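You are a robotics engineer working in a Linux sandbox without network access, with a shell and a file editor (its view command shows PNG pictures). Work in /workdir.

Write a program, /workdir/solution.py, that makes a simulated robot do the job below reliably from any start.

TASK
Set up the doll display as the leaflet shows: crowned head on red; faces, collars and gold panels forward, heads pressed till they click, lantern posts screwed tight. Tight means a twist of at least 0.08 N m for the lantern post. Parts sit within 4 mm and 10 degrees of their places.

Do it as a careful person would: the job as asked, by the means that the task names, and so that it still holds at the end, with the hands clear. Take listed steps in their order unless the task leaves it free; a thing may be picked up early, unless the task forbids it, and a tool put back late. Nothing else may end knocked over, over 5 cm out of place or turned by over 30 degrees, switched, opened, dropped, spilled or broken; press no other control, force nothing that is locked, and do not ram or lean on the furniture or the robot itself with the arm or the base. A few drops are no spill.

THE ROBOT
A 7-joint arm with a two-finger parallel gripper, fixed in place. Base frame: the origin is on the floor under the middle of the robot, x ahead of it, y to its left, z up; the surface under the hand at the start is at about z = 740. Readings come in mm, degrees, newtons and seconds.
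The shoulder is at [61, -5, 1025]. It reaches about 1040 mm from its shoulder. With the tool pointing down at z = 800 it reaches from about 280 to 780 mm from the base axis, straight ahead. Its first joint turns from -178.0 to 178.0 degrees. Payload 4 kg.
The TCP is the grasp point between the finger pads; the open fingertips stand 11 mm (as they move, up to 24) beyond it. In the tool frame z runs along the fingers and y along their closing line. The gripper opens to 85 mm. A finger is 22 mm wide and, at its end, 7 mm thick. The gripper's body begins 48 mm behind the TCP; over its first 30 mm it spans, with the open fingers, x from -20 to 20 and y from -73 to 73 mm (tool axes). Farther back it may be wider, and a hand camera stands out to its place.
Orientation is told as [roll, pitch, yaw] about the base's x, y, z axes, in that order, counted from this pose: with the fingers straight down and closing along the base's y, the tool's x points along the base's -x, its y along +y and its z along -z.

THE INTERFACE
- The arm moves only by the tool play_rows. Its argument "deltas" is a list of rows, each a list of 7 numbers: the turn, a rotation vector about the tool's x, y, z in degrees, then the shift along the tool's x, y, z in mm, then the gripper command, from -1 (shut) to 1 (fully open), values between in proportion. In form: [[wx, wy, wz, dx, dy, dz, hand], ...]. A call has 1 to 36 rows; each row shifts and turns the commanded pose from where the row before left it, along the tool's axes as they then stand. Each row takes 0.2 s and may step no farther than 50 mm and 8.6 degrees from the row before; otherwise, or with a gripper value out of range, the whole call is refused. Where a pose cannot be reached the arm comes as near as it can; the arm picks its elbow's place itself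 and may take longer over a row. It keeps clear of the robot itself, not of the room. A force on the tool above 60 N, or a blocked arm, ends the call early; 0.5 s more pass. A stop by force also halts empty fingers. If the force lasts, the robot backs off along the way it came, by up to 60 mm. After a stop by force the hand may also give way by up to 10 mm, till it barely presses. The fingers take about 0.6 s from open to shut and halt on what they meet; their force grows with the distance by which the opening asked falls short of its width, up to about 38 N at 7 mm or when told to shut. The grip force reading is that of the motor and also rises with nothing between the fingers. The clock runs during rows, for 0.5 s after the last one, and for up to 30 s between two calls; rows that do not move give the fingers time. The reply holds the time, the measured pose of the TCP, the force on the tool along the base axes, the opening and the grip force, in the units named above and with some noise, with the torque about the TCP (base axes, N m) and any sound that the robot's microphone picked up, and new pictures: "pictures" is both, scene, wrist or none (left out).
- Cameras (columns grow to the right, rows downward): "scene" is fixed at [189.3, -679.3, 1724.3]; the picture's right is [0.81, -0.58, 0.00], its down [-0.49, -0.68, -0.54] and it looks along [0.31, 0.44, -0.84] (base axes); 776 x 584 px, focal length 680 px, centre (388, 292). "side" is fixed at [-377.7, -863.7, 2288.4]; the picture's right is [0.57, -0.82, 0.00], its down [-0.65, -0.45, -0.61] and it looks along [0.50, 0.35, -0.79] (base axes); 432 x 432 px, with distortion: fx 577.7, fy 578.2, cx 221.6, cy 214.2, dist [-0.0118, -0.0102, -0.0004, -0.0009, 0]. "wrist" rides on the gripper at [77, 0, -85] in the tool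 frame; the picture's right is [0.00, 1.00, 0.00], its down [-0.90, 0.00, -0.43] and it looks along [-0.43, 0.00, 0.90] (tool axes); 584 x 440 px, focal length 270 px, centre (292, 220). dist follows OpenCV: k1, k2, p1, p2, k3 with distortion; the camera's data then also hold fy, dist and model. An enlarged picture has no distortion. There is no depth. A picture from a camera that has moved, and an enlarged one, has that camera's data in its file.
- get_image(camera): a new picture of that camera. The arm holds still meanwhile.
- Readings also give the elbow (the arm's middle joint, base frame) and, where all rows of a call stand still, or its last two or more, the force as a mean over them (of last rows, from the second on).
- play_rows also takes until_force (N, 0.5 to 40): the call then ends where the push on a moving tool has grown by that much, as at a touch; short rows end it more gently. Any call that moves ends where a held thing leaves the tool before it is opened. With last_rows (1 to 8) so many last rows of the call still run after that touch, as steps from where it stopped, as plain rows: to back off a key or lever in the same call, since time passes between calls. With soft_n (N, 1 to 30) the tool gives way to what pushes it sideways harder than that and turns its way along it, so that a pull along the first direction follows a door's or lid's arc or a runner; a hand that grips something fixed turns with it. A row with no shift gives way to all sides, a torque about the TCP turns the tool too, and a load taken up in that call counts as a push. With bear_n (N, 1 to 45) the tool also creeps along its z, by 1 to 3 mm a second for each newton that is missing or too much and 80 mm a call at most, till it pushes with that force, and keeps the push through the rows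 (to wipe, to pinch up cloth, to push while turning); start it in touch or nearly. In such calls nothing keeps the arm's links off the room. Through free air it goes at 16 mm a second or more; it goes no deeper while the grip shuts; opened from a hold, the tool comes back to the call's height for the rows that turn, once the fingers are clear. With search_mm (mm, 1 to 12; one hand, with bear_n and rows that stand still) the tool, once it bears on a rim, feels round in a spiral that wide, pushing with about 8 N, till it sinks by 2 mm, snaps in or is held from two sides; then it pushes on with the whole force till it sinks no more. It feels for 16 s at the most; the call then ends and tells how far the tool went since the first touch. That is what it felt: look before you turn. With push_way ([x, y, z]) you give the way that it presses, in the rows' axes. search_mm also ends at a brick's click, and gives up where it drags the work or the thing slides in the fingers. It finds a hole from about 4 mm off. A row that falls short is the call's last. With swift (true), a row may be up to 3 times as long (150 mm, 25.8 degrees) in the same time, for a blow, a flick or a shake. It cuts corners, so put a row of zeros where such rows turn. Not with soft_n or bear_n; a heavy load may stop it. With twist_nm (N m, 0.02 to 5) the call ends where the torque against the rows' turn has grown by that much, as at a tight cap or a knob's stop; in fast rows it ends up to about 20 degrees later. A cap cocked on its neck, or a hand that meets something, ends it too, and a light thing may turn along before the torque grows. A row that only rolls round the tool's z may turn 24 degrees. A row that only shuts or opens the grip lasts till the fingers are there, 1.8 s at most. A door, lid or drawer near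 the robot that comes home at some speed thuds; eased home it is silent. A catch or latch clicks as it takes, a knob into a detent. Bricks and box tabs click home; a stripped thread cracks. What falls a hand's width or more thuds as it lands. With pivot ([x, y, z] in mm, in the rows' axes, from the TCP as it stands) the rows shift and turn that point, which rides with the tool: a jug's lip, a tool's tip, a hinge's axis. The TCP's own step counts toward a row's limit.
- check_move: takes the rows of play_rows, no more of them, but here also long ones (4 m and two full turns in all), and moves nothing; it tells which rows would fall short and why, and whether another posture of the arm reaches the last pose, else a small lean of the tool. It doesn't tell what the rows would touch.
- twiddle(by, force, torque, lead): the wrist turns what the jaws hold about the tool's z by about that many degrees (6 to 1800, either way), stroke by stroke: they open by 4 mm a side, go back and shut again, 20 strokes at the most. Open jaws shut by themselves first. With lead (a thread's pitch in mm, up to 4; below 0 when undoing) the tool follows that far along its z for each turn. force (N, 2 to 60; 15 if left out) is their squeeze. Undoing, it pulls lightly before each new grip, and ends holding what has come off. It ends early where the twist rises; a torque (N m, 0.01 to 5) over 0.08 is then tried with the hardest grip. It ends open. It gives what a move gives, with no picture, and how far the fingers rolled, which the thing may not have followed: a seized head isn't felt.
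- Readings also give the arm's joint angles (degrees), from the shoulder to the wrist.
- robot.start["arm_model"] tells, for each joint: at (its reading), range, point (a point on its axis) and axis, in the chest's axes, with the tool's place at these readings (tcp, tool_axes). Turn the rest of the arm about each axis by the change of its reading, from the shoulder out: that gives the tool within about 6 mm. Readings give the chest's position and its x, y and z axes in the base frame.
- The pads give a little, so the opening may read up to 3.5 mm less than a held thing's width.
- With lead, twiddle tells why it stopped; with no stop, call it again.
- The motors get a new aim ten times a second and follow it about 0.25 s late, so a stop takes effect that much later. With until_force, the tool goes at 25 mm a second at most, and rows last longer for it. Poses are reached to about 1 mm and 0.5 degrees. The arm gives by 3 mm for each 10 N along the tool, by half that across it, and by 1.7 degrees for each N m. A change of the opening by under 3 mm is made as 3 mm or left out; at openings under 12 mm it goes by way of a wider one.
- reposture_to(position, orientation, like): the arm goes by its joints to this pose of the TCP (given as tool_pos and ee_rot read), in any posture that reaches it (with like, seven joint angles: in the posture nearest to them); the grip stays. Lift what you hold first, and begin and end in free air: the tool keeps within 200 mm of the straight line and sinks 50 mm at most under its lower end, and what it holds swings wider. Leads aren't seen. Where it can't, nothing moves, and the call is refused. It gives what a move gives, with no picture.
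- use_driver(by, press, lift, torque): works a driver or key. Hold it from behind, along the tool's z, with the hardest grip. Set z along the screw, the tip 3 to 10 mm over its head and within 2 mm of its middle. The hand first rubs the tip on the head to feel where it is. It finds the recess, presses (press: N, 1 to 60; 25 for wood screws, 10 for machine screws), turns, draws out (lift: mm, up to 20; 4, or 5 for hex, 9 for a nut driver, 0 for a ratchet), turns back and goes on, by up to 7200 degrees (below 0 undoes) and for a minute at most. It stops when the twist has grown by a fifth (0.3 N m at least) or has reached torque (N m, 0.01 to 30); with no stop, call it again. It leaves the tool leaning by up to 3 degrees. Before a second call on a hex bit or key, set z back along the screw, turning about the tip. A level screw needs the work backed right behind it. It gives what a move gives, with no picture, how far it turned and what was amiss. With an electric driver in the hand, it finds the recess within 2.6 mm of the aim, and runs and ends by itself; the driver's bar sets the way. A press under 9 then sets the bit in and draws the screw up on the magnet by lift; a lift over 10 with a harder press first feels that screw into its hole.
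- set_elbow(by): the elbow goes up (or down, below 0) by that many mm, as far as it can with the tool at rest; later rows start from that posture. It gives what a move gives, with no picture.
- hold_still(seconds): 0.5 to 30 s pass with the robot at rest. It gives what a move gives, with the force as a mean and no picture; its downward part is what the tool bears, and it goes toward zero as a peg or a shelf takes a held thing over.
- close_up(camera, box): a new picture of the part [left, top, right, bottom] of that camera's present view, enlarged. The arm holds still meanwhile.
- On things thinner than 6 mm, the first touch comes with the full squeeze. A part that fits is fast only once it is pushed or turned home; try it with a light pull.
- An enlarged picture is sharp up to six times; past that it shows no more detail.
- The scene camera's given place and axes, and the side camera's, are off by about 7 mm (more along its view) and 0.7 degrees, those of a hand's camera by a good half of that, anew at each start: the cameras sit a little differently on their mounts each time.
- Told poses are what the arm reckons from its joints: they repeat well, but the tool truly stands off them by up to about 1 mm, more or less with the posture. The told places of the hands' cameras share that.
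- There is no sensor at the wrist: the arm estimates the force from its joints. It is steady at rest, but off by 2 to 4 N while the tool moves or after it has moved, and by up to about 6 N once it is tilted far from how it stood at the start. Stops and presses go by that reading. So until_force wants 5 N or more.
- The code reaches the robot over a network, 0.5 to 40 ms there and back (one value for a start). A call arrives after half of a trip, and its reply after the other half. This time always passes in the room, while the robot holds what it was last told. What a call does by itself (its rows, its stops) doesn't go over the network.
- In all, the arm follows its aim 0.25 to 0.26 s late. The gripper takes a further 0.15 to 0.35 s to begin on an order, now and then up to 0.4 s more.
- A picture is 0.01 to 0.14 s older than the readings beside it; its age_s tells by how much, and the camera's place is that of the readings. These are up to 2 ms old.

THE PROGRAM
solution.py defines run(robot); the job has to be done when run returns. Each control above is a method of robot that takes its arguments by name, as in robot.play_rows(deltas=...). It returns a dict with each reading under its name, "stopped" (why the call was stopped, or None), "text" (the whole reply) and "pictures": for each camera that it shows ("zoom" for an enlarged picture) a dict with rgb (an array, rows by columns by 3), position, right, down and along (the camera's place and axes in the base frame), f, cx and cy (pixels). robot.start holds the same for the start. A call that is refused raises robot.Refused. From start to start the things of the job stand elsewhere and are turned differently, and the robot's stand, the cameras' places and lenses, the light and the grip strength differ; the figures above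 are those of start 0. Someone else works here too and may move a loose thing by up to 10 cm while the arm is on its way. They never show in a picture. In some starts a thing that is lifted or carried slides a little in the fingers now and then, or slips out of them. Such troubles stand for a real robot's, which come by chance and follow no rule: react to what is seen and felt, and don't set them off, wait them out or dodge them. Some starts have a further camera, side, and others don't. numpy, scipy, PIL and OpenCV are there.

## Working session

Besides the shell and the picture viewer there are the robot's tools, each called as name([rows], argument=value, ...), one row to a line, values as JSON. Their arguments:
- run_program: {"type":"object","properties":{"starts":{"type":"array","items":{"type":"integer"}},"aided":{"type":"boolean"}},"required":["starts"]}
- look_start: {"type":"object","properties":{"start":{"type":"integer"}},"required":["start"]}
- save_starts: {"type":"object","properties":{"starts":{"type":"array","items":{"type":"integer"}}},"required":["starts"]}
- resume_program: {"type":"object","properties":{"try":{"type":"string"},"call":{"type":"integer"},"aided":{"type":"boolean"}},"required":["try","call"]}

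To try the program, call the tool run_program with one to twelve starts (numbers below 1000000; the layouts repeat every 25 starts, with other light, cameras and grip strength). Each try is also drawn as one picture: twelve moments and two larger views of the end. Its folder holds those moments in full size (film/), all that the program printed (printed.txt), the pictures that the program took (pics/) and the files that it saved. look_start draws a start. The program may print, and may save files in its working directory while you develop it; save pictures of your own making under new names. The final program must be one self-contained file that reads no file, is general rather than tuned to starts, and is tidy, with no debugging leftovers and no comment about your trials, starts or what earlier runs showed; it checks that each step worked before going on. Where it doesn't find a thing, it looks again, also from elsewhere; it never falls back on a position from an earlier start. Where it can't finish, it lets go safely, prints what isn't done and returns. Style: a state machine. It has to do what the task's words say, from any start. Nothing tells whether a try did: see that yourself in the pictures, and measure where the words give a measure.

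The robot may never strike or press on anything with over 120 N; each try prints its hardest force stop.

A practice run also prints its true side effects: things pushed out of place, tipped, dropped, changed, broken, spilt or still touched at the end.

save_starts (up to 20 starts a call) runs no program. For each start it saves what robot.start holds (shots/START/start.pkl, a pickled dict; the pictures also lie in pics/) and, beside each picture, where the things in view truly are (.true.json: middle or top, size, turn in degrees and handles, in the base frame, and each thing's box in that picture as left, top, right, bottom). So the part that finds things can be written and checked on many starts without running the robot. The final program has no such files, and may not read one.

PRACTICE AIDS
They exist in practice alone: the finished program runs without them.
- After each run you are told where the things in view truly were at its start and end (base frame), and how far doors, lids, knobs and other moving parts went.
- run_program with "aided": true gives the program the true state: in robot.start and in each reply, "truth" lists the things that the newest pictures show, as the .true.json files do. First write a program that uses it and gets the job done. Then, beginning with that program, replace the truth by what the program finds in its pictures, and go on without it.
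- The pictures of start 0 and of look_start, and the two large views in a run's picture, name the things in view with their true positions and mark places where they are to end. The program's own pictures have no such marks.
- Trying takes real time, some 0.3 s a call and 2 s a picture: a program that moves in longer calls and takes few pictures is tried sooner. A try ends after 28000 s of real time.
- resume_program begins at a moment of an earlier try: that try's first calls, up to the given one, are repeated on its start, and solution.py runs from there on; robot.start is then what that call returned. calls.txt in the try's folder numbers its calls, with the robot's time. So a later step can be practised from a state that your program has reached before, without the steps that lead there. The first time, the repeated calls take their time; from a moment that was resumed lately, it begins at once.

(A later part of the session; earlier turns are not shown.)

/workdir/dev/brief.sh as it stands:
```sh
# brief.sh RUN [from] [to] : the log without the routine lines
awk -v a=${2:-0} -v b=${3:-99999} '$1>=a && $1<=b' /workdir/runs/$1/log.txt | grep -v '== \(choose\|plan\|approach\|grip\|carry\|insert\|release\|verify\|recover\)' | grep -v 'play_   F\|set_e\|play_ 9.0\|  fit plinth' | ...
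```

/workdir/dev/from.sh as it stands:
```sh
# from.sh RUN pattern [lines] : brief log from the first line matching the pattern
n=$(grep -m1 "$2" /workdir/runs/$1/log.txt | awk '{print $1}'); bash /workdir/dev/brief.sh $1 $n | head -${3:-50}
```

```bash
cd /workdir; ls runs | tail -20; bash dev/from.sh 037_start465 'screen panel' 80
```

```text
036_start200
036_start202
036_start204
036_start205
036_start207
036_start208
036_start210
036_start212
036_start215
036_start217
036_start221
036_start223
037_start450
037_start457
037_start465
037_start471
037_start474
037_start480
037_start482
037_start491
 36 64 lost [] askew [] cpu 16.7 mount [-2.1 0.2 1.1 0 -0.2 0.5]
 36 64 plan plinth w 81.7 gaps (85.0, 85.0) cost 5.8 tilt 22 23 cpu 0.0
 38 67 best_fit rack q=0.57 [-0.1 -0.3 0 0 0 -0.2]
 39 67 pinpoint screen panel q=0.89 [0.1 -0.1 0 0 0 0.3]
 46 77 best_fit plinth q=0.79 [-0. 0 0 0 0 0.]
 47 77 fit_held screen panel q=0.91 [-36.1 -0.4 -21.7 0 -19.5 0.4]
 47 77 plan plinth w 81.7 gaps (85.0, 85.0) cost 3.0 tilt 23 42 cpu 0.0
 50 81 best_fit plinth q=0.53 [0.4 0.2 0 0 0 -0.1]
 51 81 fit_held screen panel q=0.93 [-7.8 0 -1.6 0 -3.1 0 ]
 51 81 == slot_in screen panel
 52 81 14.0 [2.4 -0.5 34. 0 -15. 0.1] F [-2.0, -0.1, -0.3] gap 82.0 
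 54 85 7.0 [5.4 0.3 20.9 0 -14.9 0.1] F [-2.8, 1.1, 2.6] gap 82.0 
 56 90 7.0 [-0.7 0.2 -3.6 0.1 -0.3 -0.2] F [-2.4, 0.5, 0.5] gap 82.0 
 60 96 best_fit plinth q=0.79 [0.2 -0.5 0 0 0 0.1]
 61 96 best_fit screen panel q=0.0 [0. 0 0 0 0 -0.]
 63 100 best_fit plinth q=0.78 [-0.2 0.6 0 0 0 0 ]
 64 100 best_fit screen panel q=0.0 [-0. 0 0 0 0 0.]
 64 100 !! Trouble('it does not sit in its place') 
 64 100 == search screen panel
 71 109 found screen panel [837.3 -87.2 769.3] lean 71 askew [67, 69, 71]
 80 119 found screen panel [837.9 -90.2 743. ] lean 90 [74, 77, 80]
 80 119 pinpoint screen panel q=0.5 view [74, 77, 80] moved [0.1 1. 0 0 0 0.7]
 80 119 lost [] askew [] cpu 6.7 mount [-2.1 0.2 1.1 0 -0.2 0.5]
 80 119 !! Trouble('there is no room to grasp it') 
 80 119 == search screen panel
 95 140 found screen panel [837. -89.4 742.9] lean 90 [89, 92, 95]
 95 140 pinpoint screen panel q=0.55 view [89, 92, 95] moved [-0.2 -0.1 -0.1 0 0.1 -0.1]
 95 140 lost [] askew [] cpu 5.6 mount [-2.1 0.2 1.1 0 -0.2 0.5]
 95 140 !! Trouble('there is no room to grasp it') 
 95 140 == search screen panel
 110 160 found screen panel [836.6 -89.2 742.9] lean 90 [104, 107, 110]
 110 160 pinpoint screen panel q=0.56 view [104, 107, 110] moved [-0.1 0.5 0 0 0 0.4]
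 110 160 lost [] askew [] cpu 6.2 mount [-2.1 0.2 1.1 0 -0.2 0.5]
 110 160 !! Trouble('there is no room to grasp it') 
 110 160 == search screen panel
 116 168 found screen panel [837.4 -82.8 742.9] lean 90 [112, 114, 116]
 125 178 found screen panel [837.5 -83.7 743. ] lean 90 [119, 122, 125]
 125 178 pinpoint screen panel q=0.63 view [119, 122, 125] moved [-0.3 0 0.4 -0.1 -0.3 -0.1]
 125 178 lost [] askew [] cpu 6.5 mount [-2.1 0.2 1.1 0 -0.2 0.5]
 125 178 !! Trouble('there is no room to grasp it') 
 125 178 == search screen panel
 131 186 found screen panel [837.3 -82.9 743. ] lean 90 [127, 129, 131]
 140 195 found screen panel [837.6 -83.8 742.9] lean 90 [134, 137, 140]
 140 195 pinpoint screen panel q=0.63 view [134, 137, 140] moved [-0.2 0 0.3 -0.1 -0.2 -0.1]
 140 195 lost [] askew [] cpu 7.6 mount [-2.1 0.2 1.1 0 -0.2 0.5]
 140 195 !! Trouble('there is no room to grasp it') 
 140 195 == search screen panel
 155 216 found screen panel [837.5 -88.9 742.9] lean 90 [149, 152, 155]
 155 216 pinpoint screen panel q=0.57 view [149, 152, 155] moved [0.1 0.1 0 0 0 0 ]
 155 216 lost [] askew [] cpu 7.3 mount [-2.1 0.2 1.1 0 -0.2 0.5]
 155 216 !! Trouble('there is no room to grasp it') 
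 155 216 == search screen panel
 170 238 found screen panel [837.1 -89.4 743. ] lean 90 [164, 167, 170]
 170 238 pinpoint screen panel q=0.56 view [164, 167, 170] moved [-0. -0.3 -0.1 0 0.1 -0.3]
 170 238 lost [] askew [] cpu 6.7 mount [-2.1 0.2 1.1 0 -0.2 0.5]
 170 238 !! Trouble('there is no room to grasp it') 
 170 238 == search screen panel
 186 259 found screen panel [836.8 -89.4 743. ] lean 90 [179, 182, 186]
 186 259 pinpoint screen panel q=0.57 view [179, 182, 186] moved [-0.1 0 0 0 0 -0.1]
 186 259 lost [] askew [] cpu 6.9 mount [-2.1 0.2 1.1 0 -0.2 0.5]
 186 259 !! Trouble('there is no room to grasp it') 
 186 259 == search screen panel
 201 280 found screen panel [836.6 -90.3 742.9] lean 90 [195, 198, 201]
 201 280 pinpoint screen panel q=0.55 view [195, 198, 201] moved [-0.6 -0.6 -0.1 0 0.1 -0.8]
 201 280 lost [] askew [] cpu 7.8 mount [-2.1 0.2 1.1 0 -0.2 0.5]
 201 280 !! Trouble('there is no room to grasp it') 
 201 280 == give_up screen panel
 202 285 == report screen panel
 202 285 end real 368 cpu 84
```

```bash
cd /workdir; wc -l src/*.py; cat src/f_task.py
```

```text
   271 src/a_geometry.py
   309 src/b_parts.py
   152 src/c_arm.py
   609 src/d_vision.py
   334 src/e_plan.py
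   669 src/f_task.py
  2344 total


# ---------------------------------------------------------------------------- the job

TOUCH = 7.0             # the force, in N, that counts as a touch
TIGHT = 0.08            # the twist, in N m, at which a post counts as tight
THREAD = 1700.0         # the turn in which a post goes down its stud
MOST_TROUBLES = 9       # with one part, before the job is given up
MOST_STATES = 90        # likewise
MOST_FUMBLES = 3        # troubles in one grasp, before the part is set down and taken anew
# Where a part that has missed its holder is tried next: along the camera's view, and across it.
POKES = ((0, 0), (1.8, 0), (-1.8, 0), (0, 1.6), (0, -1.6), (3.6, 0), (-3.6, 0), (1.8, 1.8), (-1.8, -1.8), (1.8, -1.8), (-1.8, 1.8))
SLOT_POKES = (0, 0.9, -0.9, 1.8, -1.8, 2.7, -2.7)


@dataclass(eq=False)
class Job:
    kind: Kind
    seat: np.ndarray
    part: Thing = None
    placed: bool = False
    done: bool = False
    clicked: bool = False
    turned: float = 0
    troubles: int = 0
    fumbles: int = 0
    states: int = 0

    @property
    def proud(self):
        """How far the part still stands above its seat."""
        return self.kind.proud * (max(0.0, 1 - self.turned / THREAD) if self.kind is POST else not self.clicked)


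class Builder:
    """The state machine. Each state is a method that returns the next one."""

    def __init__(self, robot):
        self.arm = Arm(robot)
        self.camera = Camera(self.arm)
        self.plinth, self.rack, self.block = Thing(PLINTH), Thing(RACK), Thing(BLOCK)
        self.fixtures = [self.plinth, self.rack, self.block, Thing(LEAFLET)]
        self.jobs = [Job(kind, seat) for kind, seat in LEAFLET_ORDER]
        self.parts = [Thing(job.kind) for job in self.jobs if job.kind is not PANEL]
        self.parts += [Thing(PANEL, slot, self.rack) for slot in RACK_SLOTS]
        self.job = self.jobs[0]
        self.table = self.transfer = self.goal = None
        self.last_seen, self.doubted, self.inspected = {}, set(), set()
        self.set_up = False

    def run(self):
        state = self.survey
        while state and self.job.troubles <= MOST_TROUBLES and self.job.states <= MOST_STATES:
            self.job.states += 1
            try:
                state = state()
            except Exception as trouble:
                print(f"{self.job.kind.name}: {trouble}")
                self.job.troubles += 1
                self.job.fumbles += 1
                state = self.recover
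        if state:
            self.give_up()
        self.report()

    # ------------------------------------------------------------------------ what is known

    @property
    def things(self):
        return present(self.fixtures + self.parts)

    @property
    def others(self):
        return [thing for thing in self.things if thing is not self.job.part]

    @property
    def lost(self):
        return [thing for thing in self.fixtures + self.parts if thing.place is None]

    @property
    def holding(self):
        return self.job.part is not None and self.job.part.holder is self.arm

    @property
    def grasp_spent(self):
        return self.holding and self.job.fumbles >= MOST_FUMBLES

    def lose(self, thing):
        self.last_seen[thing] = Thing(thing.kind, thing.pose)
        thing.place = thing.holder = None

    def check_hold(self):
        if self.holding and self.arm.gap < max(self.transfer.grip.width - 6, 3):
            self.lose(self.job.part)
            raise Trouble("it slipped out of the fingers")

    def roadmap(self):
        if self.holding:
            return Roadmap(Obstacles(self.others), self.arm.gap, Thing(self.job.kind, self.job.part.place))
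        return Roadmap(Obstacles(self.things), self.arm.opening)

    def travel(self, pose, opening=None):
        """Goes through free air to a pose; the fingers narrow as it sets out, or widen once it is there."""
        arm = self.arm
        if arm.wound > 110:
            self.unwind()
        arm.opening = min(arm.opening, opening or FULL_GAP)
        arrived = arm.follow(self.roadmap().route(arm.aim, pose), rest=1)
        self.check_hold()
        if not arrived:
            raise Trouble("the arm was stopped on its way")
        if opening and opening > arm.opening:
            arm.set_fingers(opening)
        arm.straighten()

    def unwind(self):
        """Takes the hand high, and the arm by its joints into its plain posture; the wrist is nearly straight there."""
        arm = self.arm
        home = tool_pose([np.clip(heading(arm.pose[:3, 3] - SHOULDER), -45, 75), 8, 92, 0, 25, 0])
        high = shift(*apply(home, (0, 0, -WRIST)) - apply(arm.aim, (0, 0, -WRIST))) @ arm.aim
        for pose in (raised(arm.aim, 80), high, home):
            with contextlib.suppress(Trouble):
                arm.go(pose)
        if arm.pose[2, 3] < 1050:
            raise Trouble("the hand could not be raised")
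        arm.reposture(posture(home))

    def view_from(self, poses):
        """A picture from the first of these poses that the arm can get to."""
        for pose in poses:
            if Obstacles(self.others).arm_room(pose, FULL_GAP) >= FREE:
                self.travel(pose, None if self.holding else FULL_GAP)
                return [self.camera.wide(self.things)]
        return []

    def look_round(self):
        """A picture from where the arm stands; the loose things that it shows to be gone count as lost."""
        view = self.camera.wide(self.things)
        for thing in self.things:
            if thing.holder is None and thing not in self.doubted and is_gone(thing, view, self.things):
                print(f"the {thing.kind.name} has been moved")
                self.doubted.add(thing)
                self.lose(thing)
        return view

    def refresh(self, stand, view):
        """Brings the pose of the plinth, the rack or the block up to date, if the view shows it."""
        if stand and stand.known and sights(stand, [view], self.things, 1):
            if best_fit(stand, [view], self.things, [leeway(stand, 2, 1), leeway(stand, 30, 10)]) < FAIR:
                self.lose(stand)

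    def find(self, views, usual, least=GOOD):
        """Looks in the views for what is lost: first for the large things, last for the dark ones.
        least is the quality that a part's fit must have."""
        def rank(thing):
            return 0 if thing is self.plinth else 1 if thing in self.fixtures else 2 + (thing.kind.colour == "black")

        rack_lost = not self.rack.known
        for order, group in itertools.groupby(sorted(self.lost, key=rank), key=rank):
            discover(list(group), views, self.fixtures + self.parts, self.table, usual, least if order > 1 else GOOD)
        if rack_lost and self.rack.known:
            spin(self.rack, views, self.things, 180)

    # ------------------------------------------------------------------------ finding things

    def survey(self):
        """Looks over the whole table, and calibrates the camera on the plinth."""
        self.unwind()
        views = [view for pose in survey_poses(-5.0 * self.job.troubles) for view in self.view_from([pose])]
        self.table, self.plinth.place = table_outline(views), None
        discover([self.plinth], views, self.fixtures, self.table)
        if not self.plinth.known:
            raise Trouble("the plinth was not found")
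        self.adjust_camera(views, 0)
        self.find(views, usual=True)
        for turn_by, tilts in ((-85, (10, 20, 30, 40)), (85, (10, 20, 30, 40)), (0, (35, 20))):
            views += self.view_from(viewpoints(self.plinth.pose[:3, 3], 290, turn_by, tilts))
        self.adjust_camera(views, 3)
        self.find(views, usual=True)
        self.set_up = True
        self.jobs[-3:] = sorted(self.jobs[-3:], key=lambda job: job.seat[0, 3] * apply(inverse(self.plinth.pose), SHOULDER)[0])
        return self.search if self.lost else self.choose

    def adjust_camera(self, views, least):
        self.camera.mount, self.plinth.pose = calibrate(self.plinth, views, least)
        for view in views:
            view.set_mount(self.camera.mount)

    def search(self):
        """Looks for lost things where they were last, then all over the table."""
        places = [seen.centre * [1, 1, 0] + TABLE_Z * UP for seen in self.last_seen.values()]
        nearby = [poses for place in places for poses in three_sides(place, 360)]
        views = []
        for stations in (nearby, [[pose] for pose in survey_poses(12 - 3 * self.job.troubles)]):
            if self.lost and stations:
                views += [view for poses in stations for view in self.view_from(poses)]
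                missing = [part for part in self.parts if part.place is None]
                self.find(views, usual=False, least=SURE)
                for part in missing:
                    self.look_closer(part, views)
        self.last_seen.clear()
        return self.choose

    def look_closer(self, part, views):
        """Finds how a part lies in enlarged pictures: of the spot where the views show it, or else of the likeliest ones.
        A panel that hides its blossoms is taken to have fallen over the shortest way."""
        shown, part.place = copy.copy(part), None
        odd_views = [against_known(view, self.things, self.table) for view in views]
        for spot in [shown.centre] if shown.known else odd_spots(part.kind, odd_views, self.table)[:3]:
            guess = Thing(part.kind, shift(*spot - part.kind.shape.centre))
            closes = [self.camera.zoom(view, guess, (1 if shown.known else 1.5) * part.kind.shape.radius)
                      for poses in three_sides(spot, 270) for view in self.view_from(poses)]
            if len(closes) > 1:
                discover([part], closes, self.fixtures + self.parts, self.table, usual=False)
            if part.known:
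                if part.kind is PANEL and part in self.last_seen:
                    part.pose = min(part.pose, upended(part), key=lambda pose: mismatch(PANEL, pose, self.last_seen[part].pose)[1])
                pinpoint(part, closes, self.things)
                return
        part.place, part.askew = shown.place, shown.askew

    # ------------------------------------------------------------------------ taking a part

    def choose(self):
        """Takes up the leaflet's next part; of several like ones, the farthest."""
        job = next((job for job in self.jobs if not job.done), None)
        if job is None:
            return self.inspect
        self.job = job
        if job.part is None:
            taken = [other.part for other in self.jobs]
            job.part = max((part for part in self.parts if part.kind is job.kind and part not in taken),
                           key=lambda part: np.linalg.norm(part.centre - SHOULDER) if part.known else 0)
        if not (job.part.known and self.plinth.known):
            raise Trouble("it or the plinth was not found")
        return self.verify if job.placed else self.plan

    def stopovers(self):
        """Holders with poses where the part can be set down, to be taken anew."""
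        part, kind = self.job.part, self.job.kind
        stand, seats = (self.rack, RACK_SLOTS) if kind is PANEL else (self.block, BLOCK_HOLES)
        if stand.known and kind in (*HEADS, *TREES, PANEL) and not self.grasp_spent:
            filled = [rider.place[:2, 3] for rider in riders_of(stand, self.things)]
            seats = [seat for seat in seats if all(np.linalg.norm(seat[:2, 3] - place) > 20 for place in filled)]
            yield stand, [stand.pose @ seat @ turn("z", yaw) for seat in seats for yaw in range(0, 360, 180 if kind is PANEL else 30)]
        places = free_spots(part, self.others, self.table)
        for rest in sorted(kind.rests[:4], key=lean):
            if lean(rest) < 135:
                yield None, [shift(*place) @ turn("z", yaw) @ rest for place in places for yaw in range(0, 360, 30)]

    def plan(self):
        """Plans the part's way to its seat; failing that, to a stopover that leads there; failing that, just to a free spot."""
        job, part, kind, others = self.job, self.job.part, self.job.kind, self.others
        seats, held = alike(kind, self.plinth.pose @ job.seat), self.transfer.grip if self.holding else None

        def best(goals, least):
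            return next(transfers(part, goals, others, held, least, job.troubles - 1), None)

        def options(least):
            if not self.grasp_spent:
                yield self.plinth, best(seats, least)
            onward = list(seats)
            for holder, poses in self.stopovers():
                untried = poses
                for _ in range(6):
                    if not untried or not (transfer := best(untried, least)):
                        break
                    if next(transfers(Thing(kind, transfer.goal), onward, others, least=least if kind is PANEL else NEAR), None):
                        yield holder, transfer
                    untried = [pose for pose in untried if max(mismatch(kind, pose, transfer.goal)) > 40]
                onward += [pose for pose in poses if kind is PANEL and lean(pose) < 5]

        for least in (0.1,) if held else (NEAR, 0.1):
            for holder, transfer in options(least):
                if transfer:
                    self.transfer, self.goal = transfer, Thing(kind, transfer.goal)
                    self.goal.hand_over(holder)
                    return self.carry if held else self.approach
        if held:
            return self.put_down
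        self.transfer, self.goal = plucking(part, others), None
        if self.transfer is None:
            if part.holder is None:
                self.lose(part)
            raise Trouble("there is no room to grasp it")
        return self.approach

    def approach(self):
        """Goes above the part and looks at it closely."""
        part, expected = self.job.part, self.job.part.pose
        self.travel(raised(expected @ self.transfer.grasp, APPROACH), self.transfer.gaps[0])
        view = self.look_round()
        self.refresh(part.holder, view)
        if not self.last_seen:
            self.identify(part, view)
        if self.last_seen:
            return self.search
        part.pose = matched(part.kind.period, part.pose, expected)
        distance, angle = mismatch(part.kind, part.pose, expected)
        return self.plan if distance > 2.5 or angle > 4 else self.grip

    def identify(self, part, view):
        """Finds a part's exact pose and which way its front is turned; of a head, also whether it is the right one."""
        others = self.others
        if part.holder is None and not part.askew:
            best_fit(part, [view], others, [leeway(part, 2, 4), leeway(part, 8, 15)])
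        close = self.camera.zoom(view, part)
        quality = fit(part, [close], others, leeway(part, 0.7, 1)) if part.askew else pinpoint(part, [close], others)
< truncated lines 316-386 >
...is BY_FACES or fit_held(part, self.camera.zoom(view, part), self.things, grip) >= FAIR
        self.check_hold()
        if not seen:
            raise Trouble("it could not be made out in the fingers")
        change = np.abs(difference(self.tool_for(self.goal.pose), self.transfer.goal @ self.transfer.grasp))
        if change[:3].max() > 6 or change[3:].max() > 7:
            return self.plan
        return self.slot_in if part.kind is PANEL and holder else self.insert

    def lower(self, home):
        """Lowers the part by touch. True if it comes within this height of its goal."""
        for force in (TOUCH, TOUCH, TOUCH + 5):
            self.arm.go(raised(self.arm.aim, -self.height() - 3), stride=2.5, until_force=force)
            self.check_hold()
            if self.height() < home or abs(self.height() - self.lead) < 1.2:
                break
        return self.height() < home

    def wiggle(self):
        """Works a part that sticks half-way round and to and fro, as it pushes it on."""
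        start, angles = self.job.part.pose, np.arange(60, 721, 60)
        helix = [start @ shift(*apply(turn("z", angle), (1.4, 0, -angle / 160))) @ turn("z", 3 * np.sin(np.radians(angle / 2)))
                 for angle in angles]
        self.arm.follow([self.tool_for(pose) for pose in helix], until_force=2 * TOUCH)
        self.arm.go(self.tool_for(raised(start, self.job.part.pose[2, 3] - start[2, 3] + 1)))

    def insert(self):
        """Sets the part in, and tries nearby where it lands on the rim. One that has gone in part of the way is left to sink."""
        arm, kind, final = self.arm, self.job.kind, self.goal.holder is self.plinth
        along, home = self.goal.pose[:3, 3] - (arm.pose @ self.camera.mount)[:3, 3], kind.proud * final + 2.5
        arm.clicked = False
        for poke in POKES:
            goal = shift(*apply(turn("z", heading(along)), (*poke, 0))) @ self.goal.pose
            arm.settle(raised(self.tool_for(goal), self.lead + 3), stride=10, until_force=2 * TOUCH)
            if not self.lower(home) and self.height() < self.lead - 1.2:
                self.wiggle()
                self.lower(home)
            if self.height() < -2.5 and self.goal.holder and arm.go(raised(arm.aim, -5), stride=2.5, until_force=TOUCH):
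                print(f"{kind.name}: it met nothing where its seat is")
                arm.go(raised(arm.aim, APPROACH), stride=20)
                return self.put_down
            if self.height() < max(home, self.lead - 4.5) or self.goal.holder is None:
                return self.press if kind in HEADS and final else self.release
            arm.go(raised(arm.aim, max(self.lead + 3 - self.height(), 3)), stride=10)
        raise Trouble("it did not go into its place")

    def slot_in(self):
        """Dips a corner of the leaning panel into its slot, slides it to the slot's end and rights it there.
        Held by its faces, the panel is slid on till it swivels in the fingers, and farther after each failure;
        that takes up any error in its swing."""
        arm, part, grip = self.arm, self.job.part, self.transfer.grip
        early, late = (min(5 * self.job.fumbles, 10), 3) if grip is BY_FACES else (0, 0)
        inward = 6 + 1.9 * early

        def swivelled(angle):
            return part.place @ shift(0, 0, grip.height) @ turn("y", angle) @ shift(0, 0, -grip.height)

        def tool(angle, inward, depth, across=0.0, swivel=0.0):
            side = np.sign(angle)
            edge = side * PANEL.shape.bounds[1, 0]
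            rim = self.goal.pose @ shift(edge - side * inward, across, self.lead)
            return rim @ turn("y", angle) @ shift(-edge, 0, -depth) @ inverse(swivelled(side * swivel))

        def righting(angle, across=0.0):
            depth, steepest = min(5, 0.7 * abs(angle)), angle + np.sign(angle) * early
            return [tool(angle, inward, depth, across)] + [
                tool(share * steepest, -1.3, depth, across, early + late * (1 - share)) for share in (1, 0.7, 0.4, 0.01)]

        def has_room(angle):
            obstacles = Obstacles(self.others)
            return self.is_free(tool(angle, inward, -9)) and self.is_free(tool(angle, -6, -7)) and all(
                np.isfinite(strain(pose)) and obstacles.arm_room(pose, arm.gap) > NEAR for pose in righting(angle))

        leans = (side * size for size in (15, 11, 8, 5) for side in sorted((1, -1), key=lambda side: awkwardness(tool(side * size, 6, 0))))
        angle = next(filter(has_room, leans), None)
        if angle is None:
            raise Trouble("there is no room to lean it")
        for across in SLOT_POKES:
            path = righting(angle, across)
            arm.settle(tool(angle, inward, -9, across), stride=10, until_force=2 * TOUCH)
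            arm.go(path[0], stride=2.5, until_force=TOUCH)
            self.check_hold()
            if arm.pose[2, 3] > tool(angle, inward, -4)[2, 3]:
                self.job.fumbles += MOST_FUMBLES * (grip is BY_FACES)
                break
            if arm.pose[2, 3] < path[0][2, 3] + 2:
                arm.follow(path[1:], stride=3, sweep=2)
                part.place = swivelled(np.sign(angle) * (early + late))
                if self.lower(2.5) or self.height() < self.lead - 6:
                    return self.release
                break
        arm.go(raised(arm.aim, HOVER + 5), stride=10)
        raise Trouble("it did not go into its place")

    def bear_down(self, forces):
        """Presses the head that the fingers hold till it clicks, with these forces in turn."""
        for force in forces:
            if not self.arm.clicked:
                self.arm.go(raised(self.arm.aim, -12), stride=1.5, until_force=force)
                self.arm.go(raised(self.arm.aim, 1.5))
        self.job.clicked = self.arm.clicked

    def press(self):
        self.bear_down((18, 24))
        return self.release

    def release(self):
        job, goal = self.job, self.goal
        job.placed, job.turned = goal.holder is self.plinth, 0
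        job.part.holder, job.part.place = goal.holder, raised(goal.place, job.proud * job.placed)
        self.arm.set_fingers(self.transfer.gaps[1])
        self.arm.go(raised(self.arm.aim, APPROACH), stride=20)
        return self.verify if job.placed else self.plan

    def put_down(self):
        """Lays the part on a free spot of the table, to look for it there."""
        arm, part = self.arm, self.job.part
        self.travel(raised(laying(part, arm.gap, free_spots(part, self.others, self.table)[0], self.others), 25))
        arm.go(raised(arm.aim, TABLE_Z + 1 - extent(arm.aim, hand_boxes(arm.gap))[0, 2]), stride=2.5, until_force=TOUCH)
        self.lose(part)
        arm.set_fingers(arm.gap + SLACK)
        arm.go(raised(arm.aim, APPROACH), stride=20)
        return self.search

    def is_seated(self, job, close):
        """Whether a job's part shows in its place, where a head may face any way; None if it does not show.
        If it is off its place, that is noted."""
        part, kind, period = job.part, job.kind, job.kind.period * (job.kind not in HEADS)
        if lean(part.pose) > 90:
            return False
        seat = self.plinth.pose @ raised(job.seat, job.proud)
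        part.pose = matched(period * (kind not in BODIES), seat, part.pose)
        if kind is PANEL:
            quality = best_fit(part, [close], self.things, [(1, 1.5, 1, 2, 1, 1), (8, 1.5, 5, 2, 7, 1)], raised(seat, 60))
            read_blossoms(part, [close], self.things)
        else:
            quality = fit(part, [close], self.things, (1.5, 1.5, 2, 2, 2, 4 * (kind.period > 0)))
        if kind in HEADS:
            read_face(part, close, self.things)
        seat = matched(period, seat, part.pose)
        distance, angle = mismatch(kind, part.pose, seat)
        if quality >= FAIR and (distance > (5.5 if kind is PANEL else 3.5) or angle > 8):
            return False
        part.pose = seat
        return True if quality >= FAIR else None

    def verify(self):
        """Looks whether the part sits in its place: from where the hand is, and from the front if that leaves a doubt."""
        job, part, seated = self.job, self.job.part, None

        def judge(view):
            close = self.camera.zoom(view, part)
            if job.kind in BODIES + HEADS:
                spin(part, [close], self.things)
            return self.is_seated(job, close)

        if job.kind not in (*HEADS, PANEL) and not job.troubles:
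            view = self.camera.wide(self.things)
            fit(self.plinth, [view], self.things, leeway(self.plinth, 2, 1))
            seated = judge(view)
        for distance, spins in ((250, (0, 60, -60, 120, -120)), (300, (30, -30, 90, -90))):
            for view in () if seated else self.view_from(front_views(Thing(job.kind, job.seat, self.plinth), distance, spins)):
                self.refresh(self.plinth, view)
                if self.last_seen:
                    return self.search
                seated = judge(view)
        job.placed = bool(seated)
        if seated is None or not seated and job.troubles and job.kind is not PANEL:
            self.lose(part)
        if not seated:
            raise Trouble("it does not sit in its place")
        self.doubted.clear()
        if job.kind is POST:
            return self.screw
        if job.kind in HEADS and (not job.clicked or abs(twist_between(part.place, job.seat)) > 5.5):
            return self.adjust_head
        job.done = True
        return self.choose

    def adjust_head(self):
        """Takes a fresh grasp of a head in its body, turns it toward the front by as much as that allows, and presses it."""
        arm, job, head = self.arm, self.job, self.job.part
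        amiss = twist_between(head.place, job.seat)
        goals = ([head.pose @ turn("z", np.clip(amiss, -most, most))] for most in (60, 30, 15))
        transfer = next((transfer for goal in goals for transfer in transfers(head, goal, self.others, variant=job.troubles)), None)
        if transfer is None:
            raise Trouble("there is no room to grasp it in its place")
        self.travel(raised(head.pose @ transfer.grasp, APPROACH), transfer.gaps[0])
        self.refresh(self.plinth, self.look_round())
        if self.last_seen:
            return self.search
        self.reach_down(head.pose @ transfer.grasp)
        self.pinch(transfer.grip.width)
        head.pose = matched(0, head.pose, transfer.goal)
        arm.go(head.pose @ transfer.grasp, sweep=4)
        arm.clicked = job.clicked
        self.bear_down((18, 24, 30))
        arm.set_fingers(transfer.gaps[1])
        arm.go(raised(arm.aim, APPROACH), stride=20)
        if not job.clicked:
            raise Trouble("it did not click")
        return self.verify

    def screw(self):
        """Turns a post down by its cup, stroke by stroke, till it holds against the fingers."""
        arm, job, post, grip = self.arm, self.job, self.job.part, POST.grips[0]
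        pitch, yaws = plan_strokes(post, self.others)
        grasp = grip.tool(yaws[0], pitch)
        self.travel(raised(post.pose @ grasp, APPROACH), grip.width + SLACK)
        self.refresh(self.plinth, self.look_round())
        if self.last_seen:
            return self.search
        start = raised(post.pose @ grasp, POST.proud / 2 - job.proud)
        angles, sweep = (yaws[0] - yaws[1:], 8.4) if pitch else (yaws[0] - yaws[:0:-3][::-1], 23.0)

        def roll(angles, rest=0):
            """Turns the hand about the post, and tells the twist that it then feels."""
            if not arm.follow([arm.aim @ inverse(grasp) @ turn("z", angle) @ grasp for angle in angles], sweep=sweep, rest=rest):
                raise Trouble("the hand was stopped as it turned")
            return arm.twist(post.centre)

        def holds():
            """Compares the twist in a short stroke with that on the way back. Single readings scatter too much to tell."""
            held = np.mean([roll([-4], rest=2) for _ in range(7)])
            arm.set_fingers(grip.width + SLACK)
            return held - np.mean([roll([4], rest=2) for _ in range(7)]) > TIGHT

        self.reach_down(start)
        for _ in range(int(THREAD / angles[-1]) + 6):
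            self.pinch(grip.width)
            if job.turned > THREAD:
                if holds():
                    post.place, job.done = job.seat, True
                    arm.go(raised(start, APPROACH), stride=20)
                    return self.choose
                self.pinch(grip.width)
            roll(-angles)
            arm.set_fingers(grip.width + SLACK)
            roll(angles)
            arm.settle(start)
            job.turned += angles[-1]
        raise Trouble("it did not get tight")

    # ------------------------------------------------------------------------ troubles, and the end

    def recover(self):
        """Rises clear, and takes the job up again from what is known."""
        if not self.set_up:
            return self.survey
        self.check_hold()
        if not self.holding and self.arm.opening == 0:
            self.arm.set_fingers(self.arm.gap + SLACK)
        self.arm.straighten()
        if self.roadmap().room(self.arm.aim) < FREE and np.isfinite(strain(raised(self.arm.aim, 30))):
            self.arm.go(raised(self.arm.aim, 30), stride=15)
        if self.arm.wound > 45:
            self.unwind()
        needed = self.plinth.known and (self.job.part is None or self.job.part.known)
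        return self.choose if needed and not self.last_seen else self.search

    def inspect(self):
        """Looks at the topmost parts of the finished display once more; one that is in doubt is verified anew."""
        for view in self.view_from(front_views(self.plinth, 400, (0, 60, -60))):
            self.refresh(self.plinth, view)
            for job in self.jobs:
                if job.kind in (*HEADS, GLOBE, *TREES, PANEL) and job not in self.inspected and self.plinth.known:
                    self.inspected.add(job)
                    if not self.is_seated(job, self.camera.zoom(view, job.part)):
                        self.job, job.done = job, False
                        return self.verify
        return None

    def give_up(self):
        """Sets down what the hand holds, if need be right where it is, and withdraws."""
        arm = self.arm
        with contextlib.suppress(Trouble, arm.robot.Refused):
            if self.holding:
                self.put_down()
        with contextlib.suppress(Trouble, arm.robot.Refused):
            if self.holding:
                arm.go(raised(arm.aim, TABLE_Z - self.job.part.centre[2]), stride=4, until_force=TOUCH)
                arm.set_fingers(arm.gap + SLACK)
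            arm.go(raised(arm.aim, 60), stride=20)

    def report(self):
        undone = [job.kind.name for job in self.jobs if not job.done]
        print("Not done: " + ", ".join(undone) if undone else "The display is set up.")


def run(robot):
    Builder(robot).run()
```

```bash
cd /workdir; sed -n 312,392p src/f_task.py
```

```text
            if (trial := pinpoint(rival, [close], others)) > 1.1 * quality:
                quality, part.pose = trial, rival.pose
        if quality < GOOD:
            self.lose(part)
        elif part.kind in HEADS and is_crowned(part, close, others) == (part.kind is CAPPED_HEAD):
            other = next(other for other in self.parts if other.kind in HEADS and other is not part)
            if other.holder is not self.plinth:
                part.holder, part.place, other.holder, other.place = other.holder, other.place, part.holder, part.place
                raise Trouble("it was the other head")

    def reach_down(self, tool):
        """Lowers the open fingers round a part."""
        self.arm.settle(raised(tool, 24), stride=30)
        if not self.arm.go(tool, stride=5, until_force=TOUCH + 2) and self.arm.pose[2, 3] > tool[2, 3] + 2.5:
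            raise Trouble("the fingers met something on their way down")

    def pinch(self, width):
        """Shuts the fingers; opens them again unless they close on something of this width."""
        opening = self.arm.opening
        self.arm.set_fingers(0)
        if not -4.5 < self.arm.gap - width < 2.5:
            self.arm.set_fingers(opening)
            raise Trouble("the fingers did not close on it as they should")

    def grip(self):
        """Takes the part, which the pads centre and square between them, and lifts it. A loose part that is missed is sought anew."""
        arm, part, grasp = self.arm, self.job.part, self.transfer.grasp
        try:
            self.reach_down(part.pose @ grasp)
            self.pinch(self.transfer.grip.width)
        except Trouble:
            arm.go(raised(arm.aim, APPROACH), stride=20)
            if part.holder is None:
                self.lose(part)
            raise
        missed = difference(inverse(arm.pose) @ part.pose @ grasp, np.eye(4))
        part.holder, part.place, part.askew = arm, motion(missed * [1, 0, 1, 0, 1, 0]) @ inverse(grasp), False
        self.job.fumbles = 0 if self.goal else MOST_FUMBLES
        arm.go(raised(arm.aim, APPROACH), stride=25)
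        self.check_hold()
        return self.carry if self.goal else self.plan

    # ------------------------------------------------------------------------ setting it in

    @property
    def lead(self):
        """How far above its goal the part meets what is to hold it."""
        return {None: 0, self.rack: 22, self.block: 15}.get(self.goal.holder, self.job.kind.lead)

    def tool_for(self, pose):
        return pose @ inverse(self.job.part.place)

    def height(self):
        return self.job.part.pose[2, 3] - self.goal.pose[2, 3]

    def is_free(self, tool):
        return np.isfinite(strain(tool)) and self.roadmap().room(tool) > NEAR

    def carry(self):
        """Brings the part above its goal, and looks where the holder is and how the part lies in the fingers.
        A panel that is held by its faces shows only its edge; that is left to touch."""
        part, holder, grip = self.job.part, self.goal.holder, self.transfer.grip
        self.travel(self.tool_for(raised(self.goal.pose, self.lead + HOVER)))
        view = self.look_round()
        self.refresh(holder, view)
        if self.last_seen:
            return self.search
        seen = grip is BY_FACES or fit_held(part, self.camera.zoom(view, part), self.things, grip) >= FAIR
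        self.check_hold()
        if not seen:
            raise Trouble("it could not be made out in the fingers")
        change = np.abs(difference(self.tool_for(self.goal.pose), self.transfer.goal @ self.transfer.grasp))
        if change[:3].max() > 6 or change[3:].max() > 7:
            return self.plan
        return self.slot_in if part.kind is PANEL and holder else self.insert

    def lower(self, home):
        """Lowers the part by touch. True if it comes within this height of its goal."""
        for force in (TOUCH, TOUCH, TOUCH + 5):
            self.arm.go(raised(self.arm.aim, -self.height() - 3), stride=2.5, until_force=force)
            self.check_hold()
```

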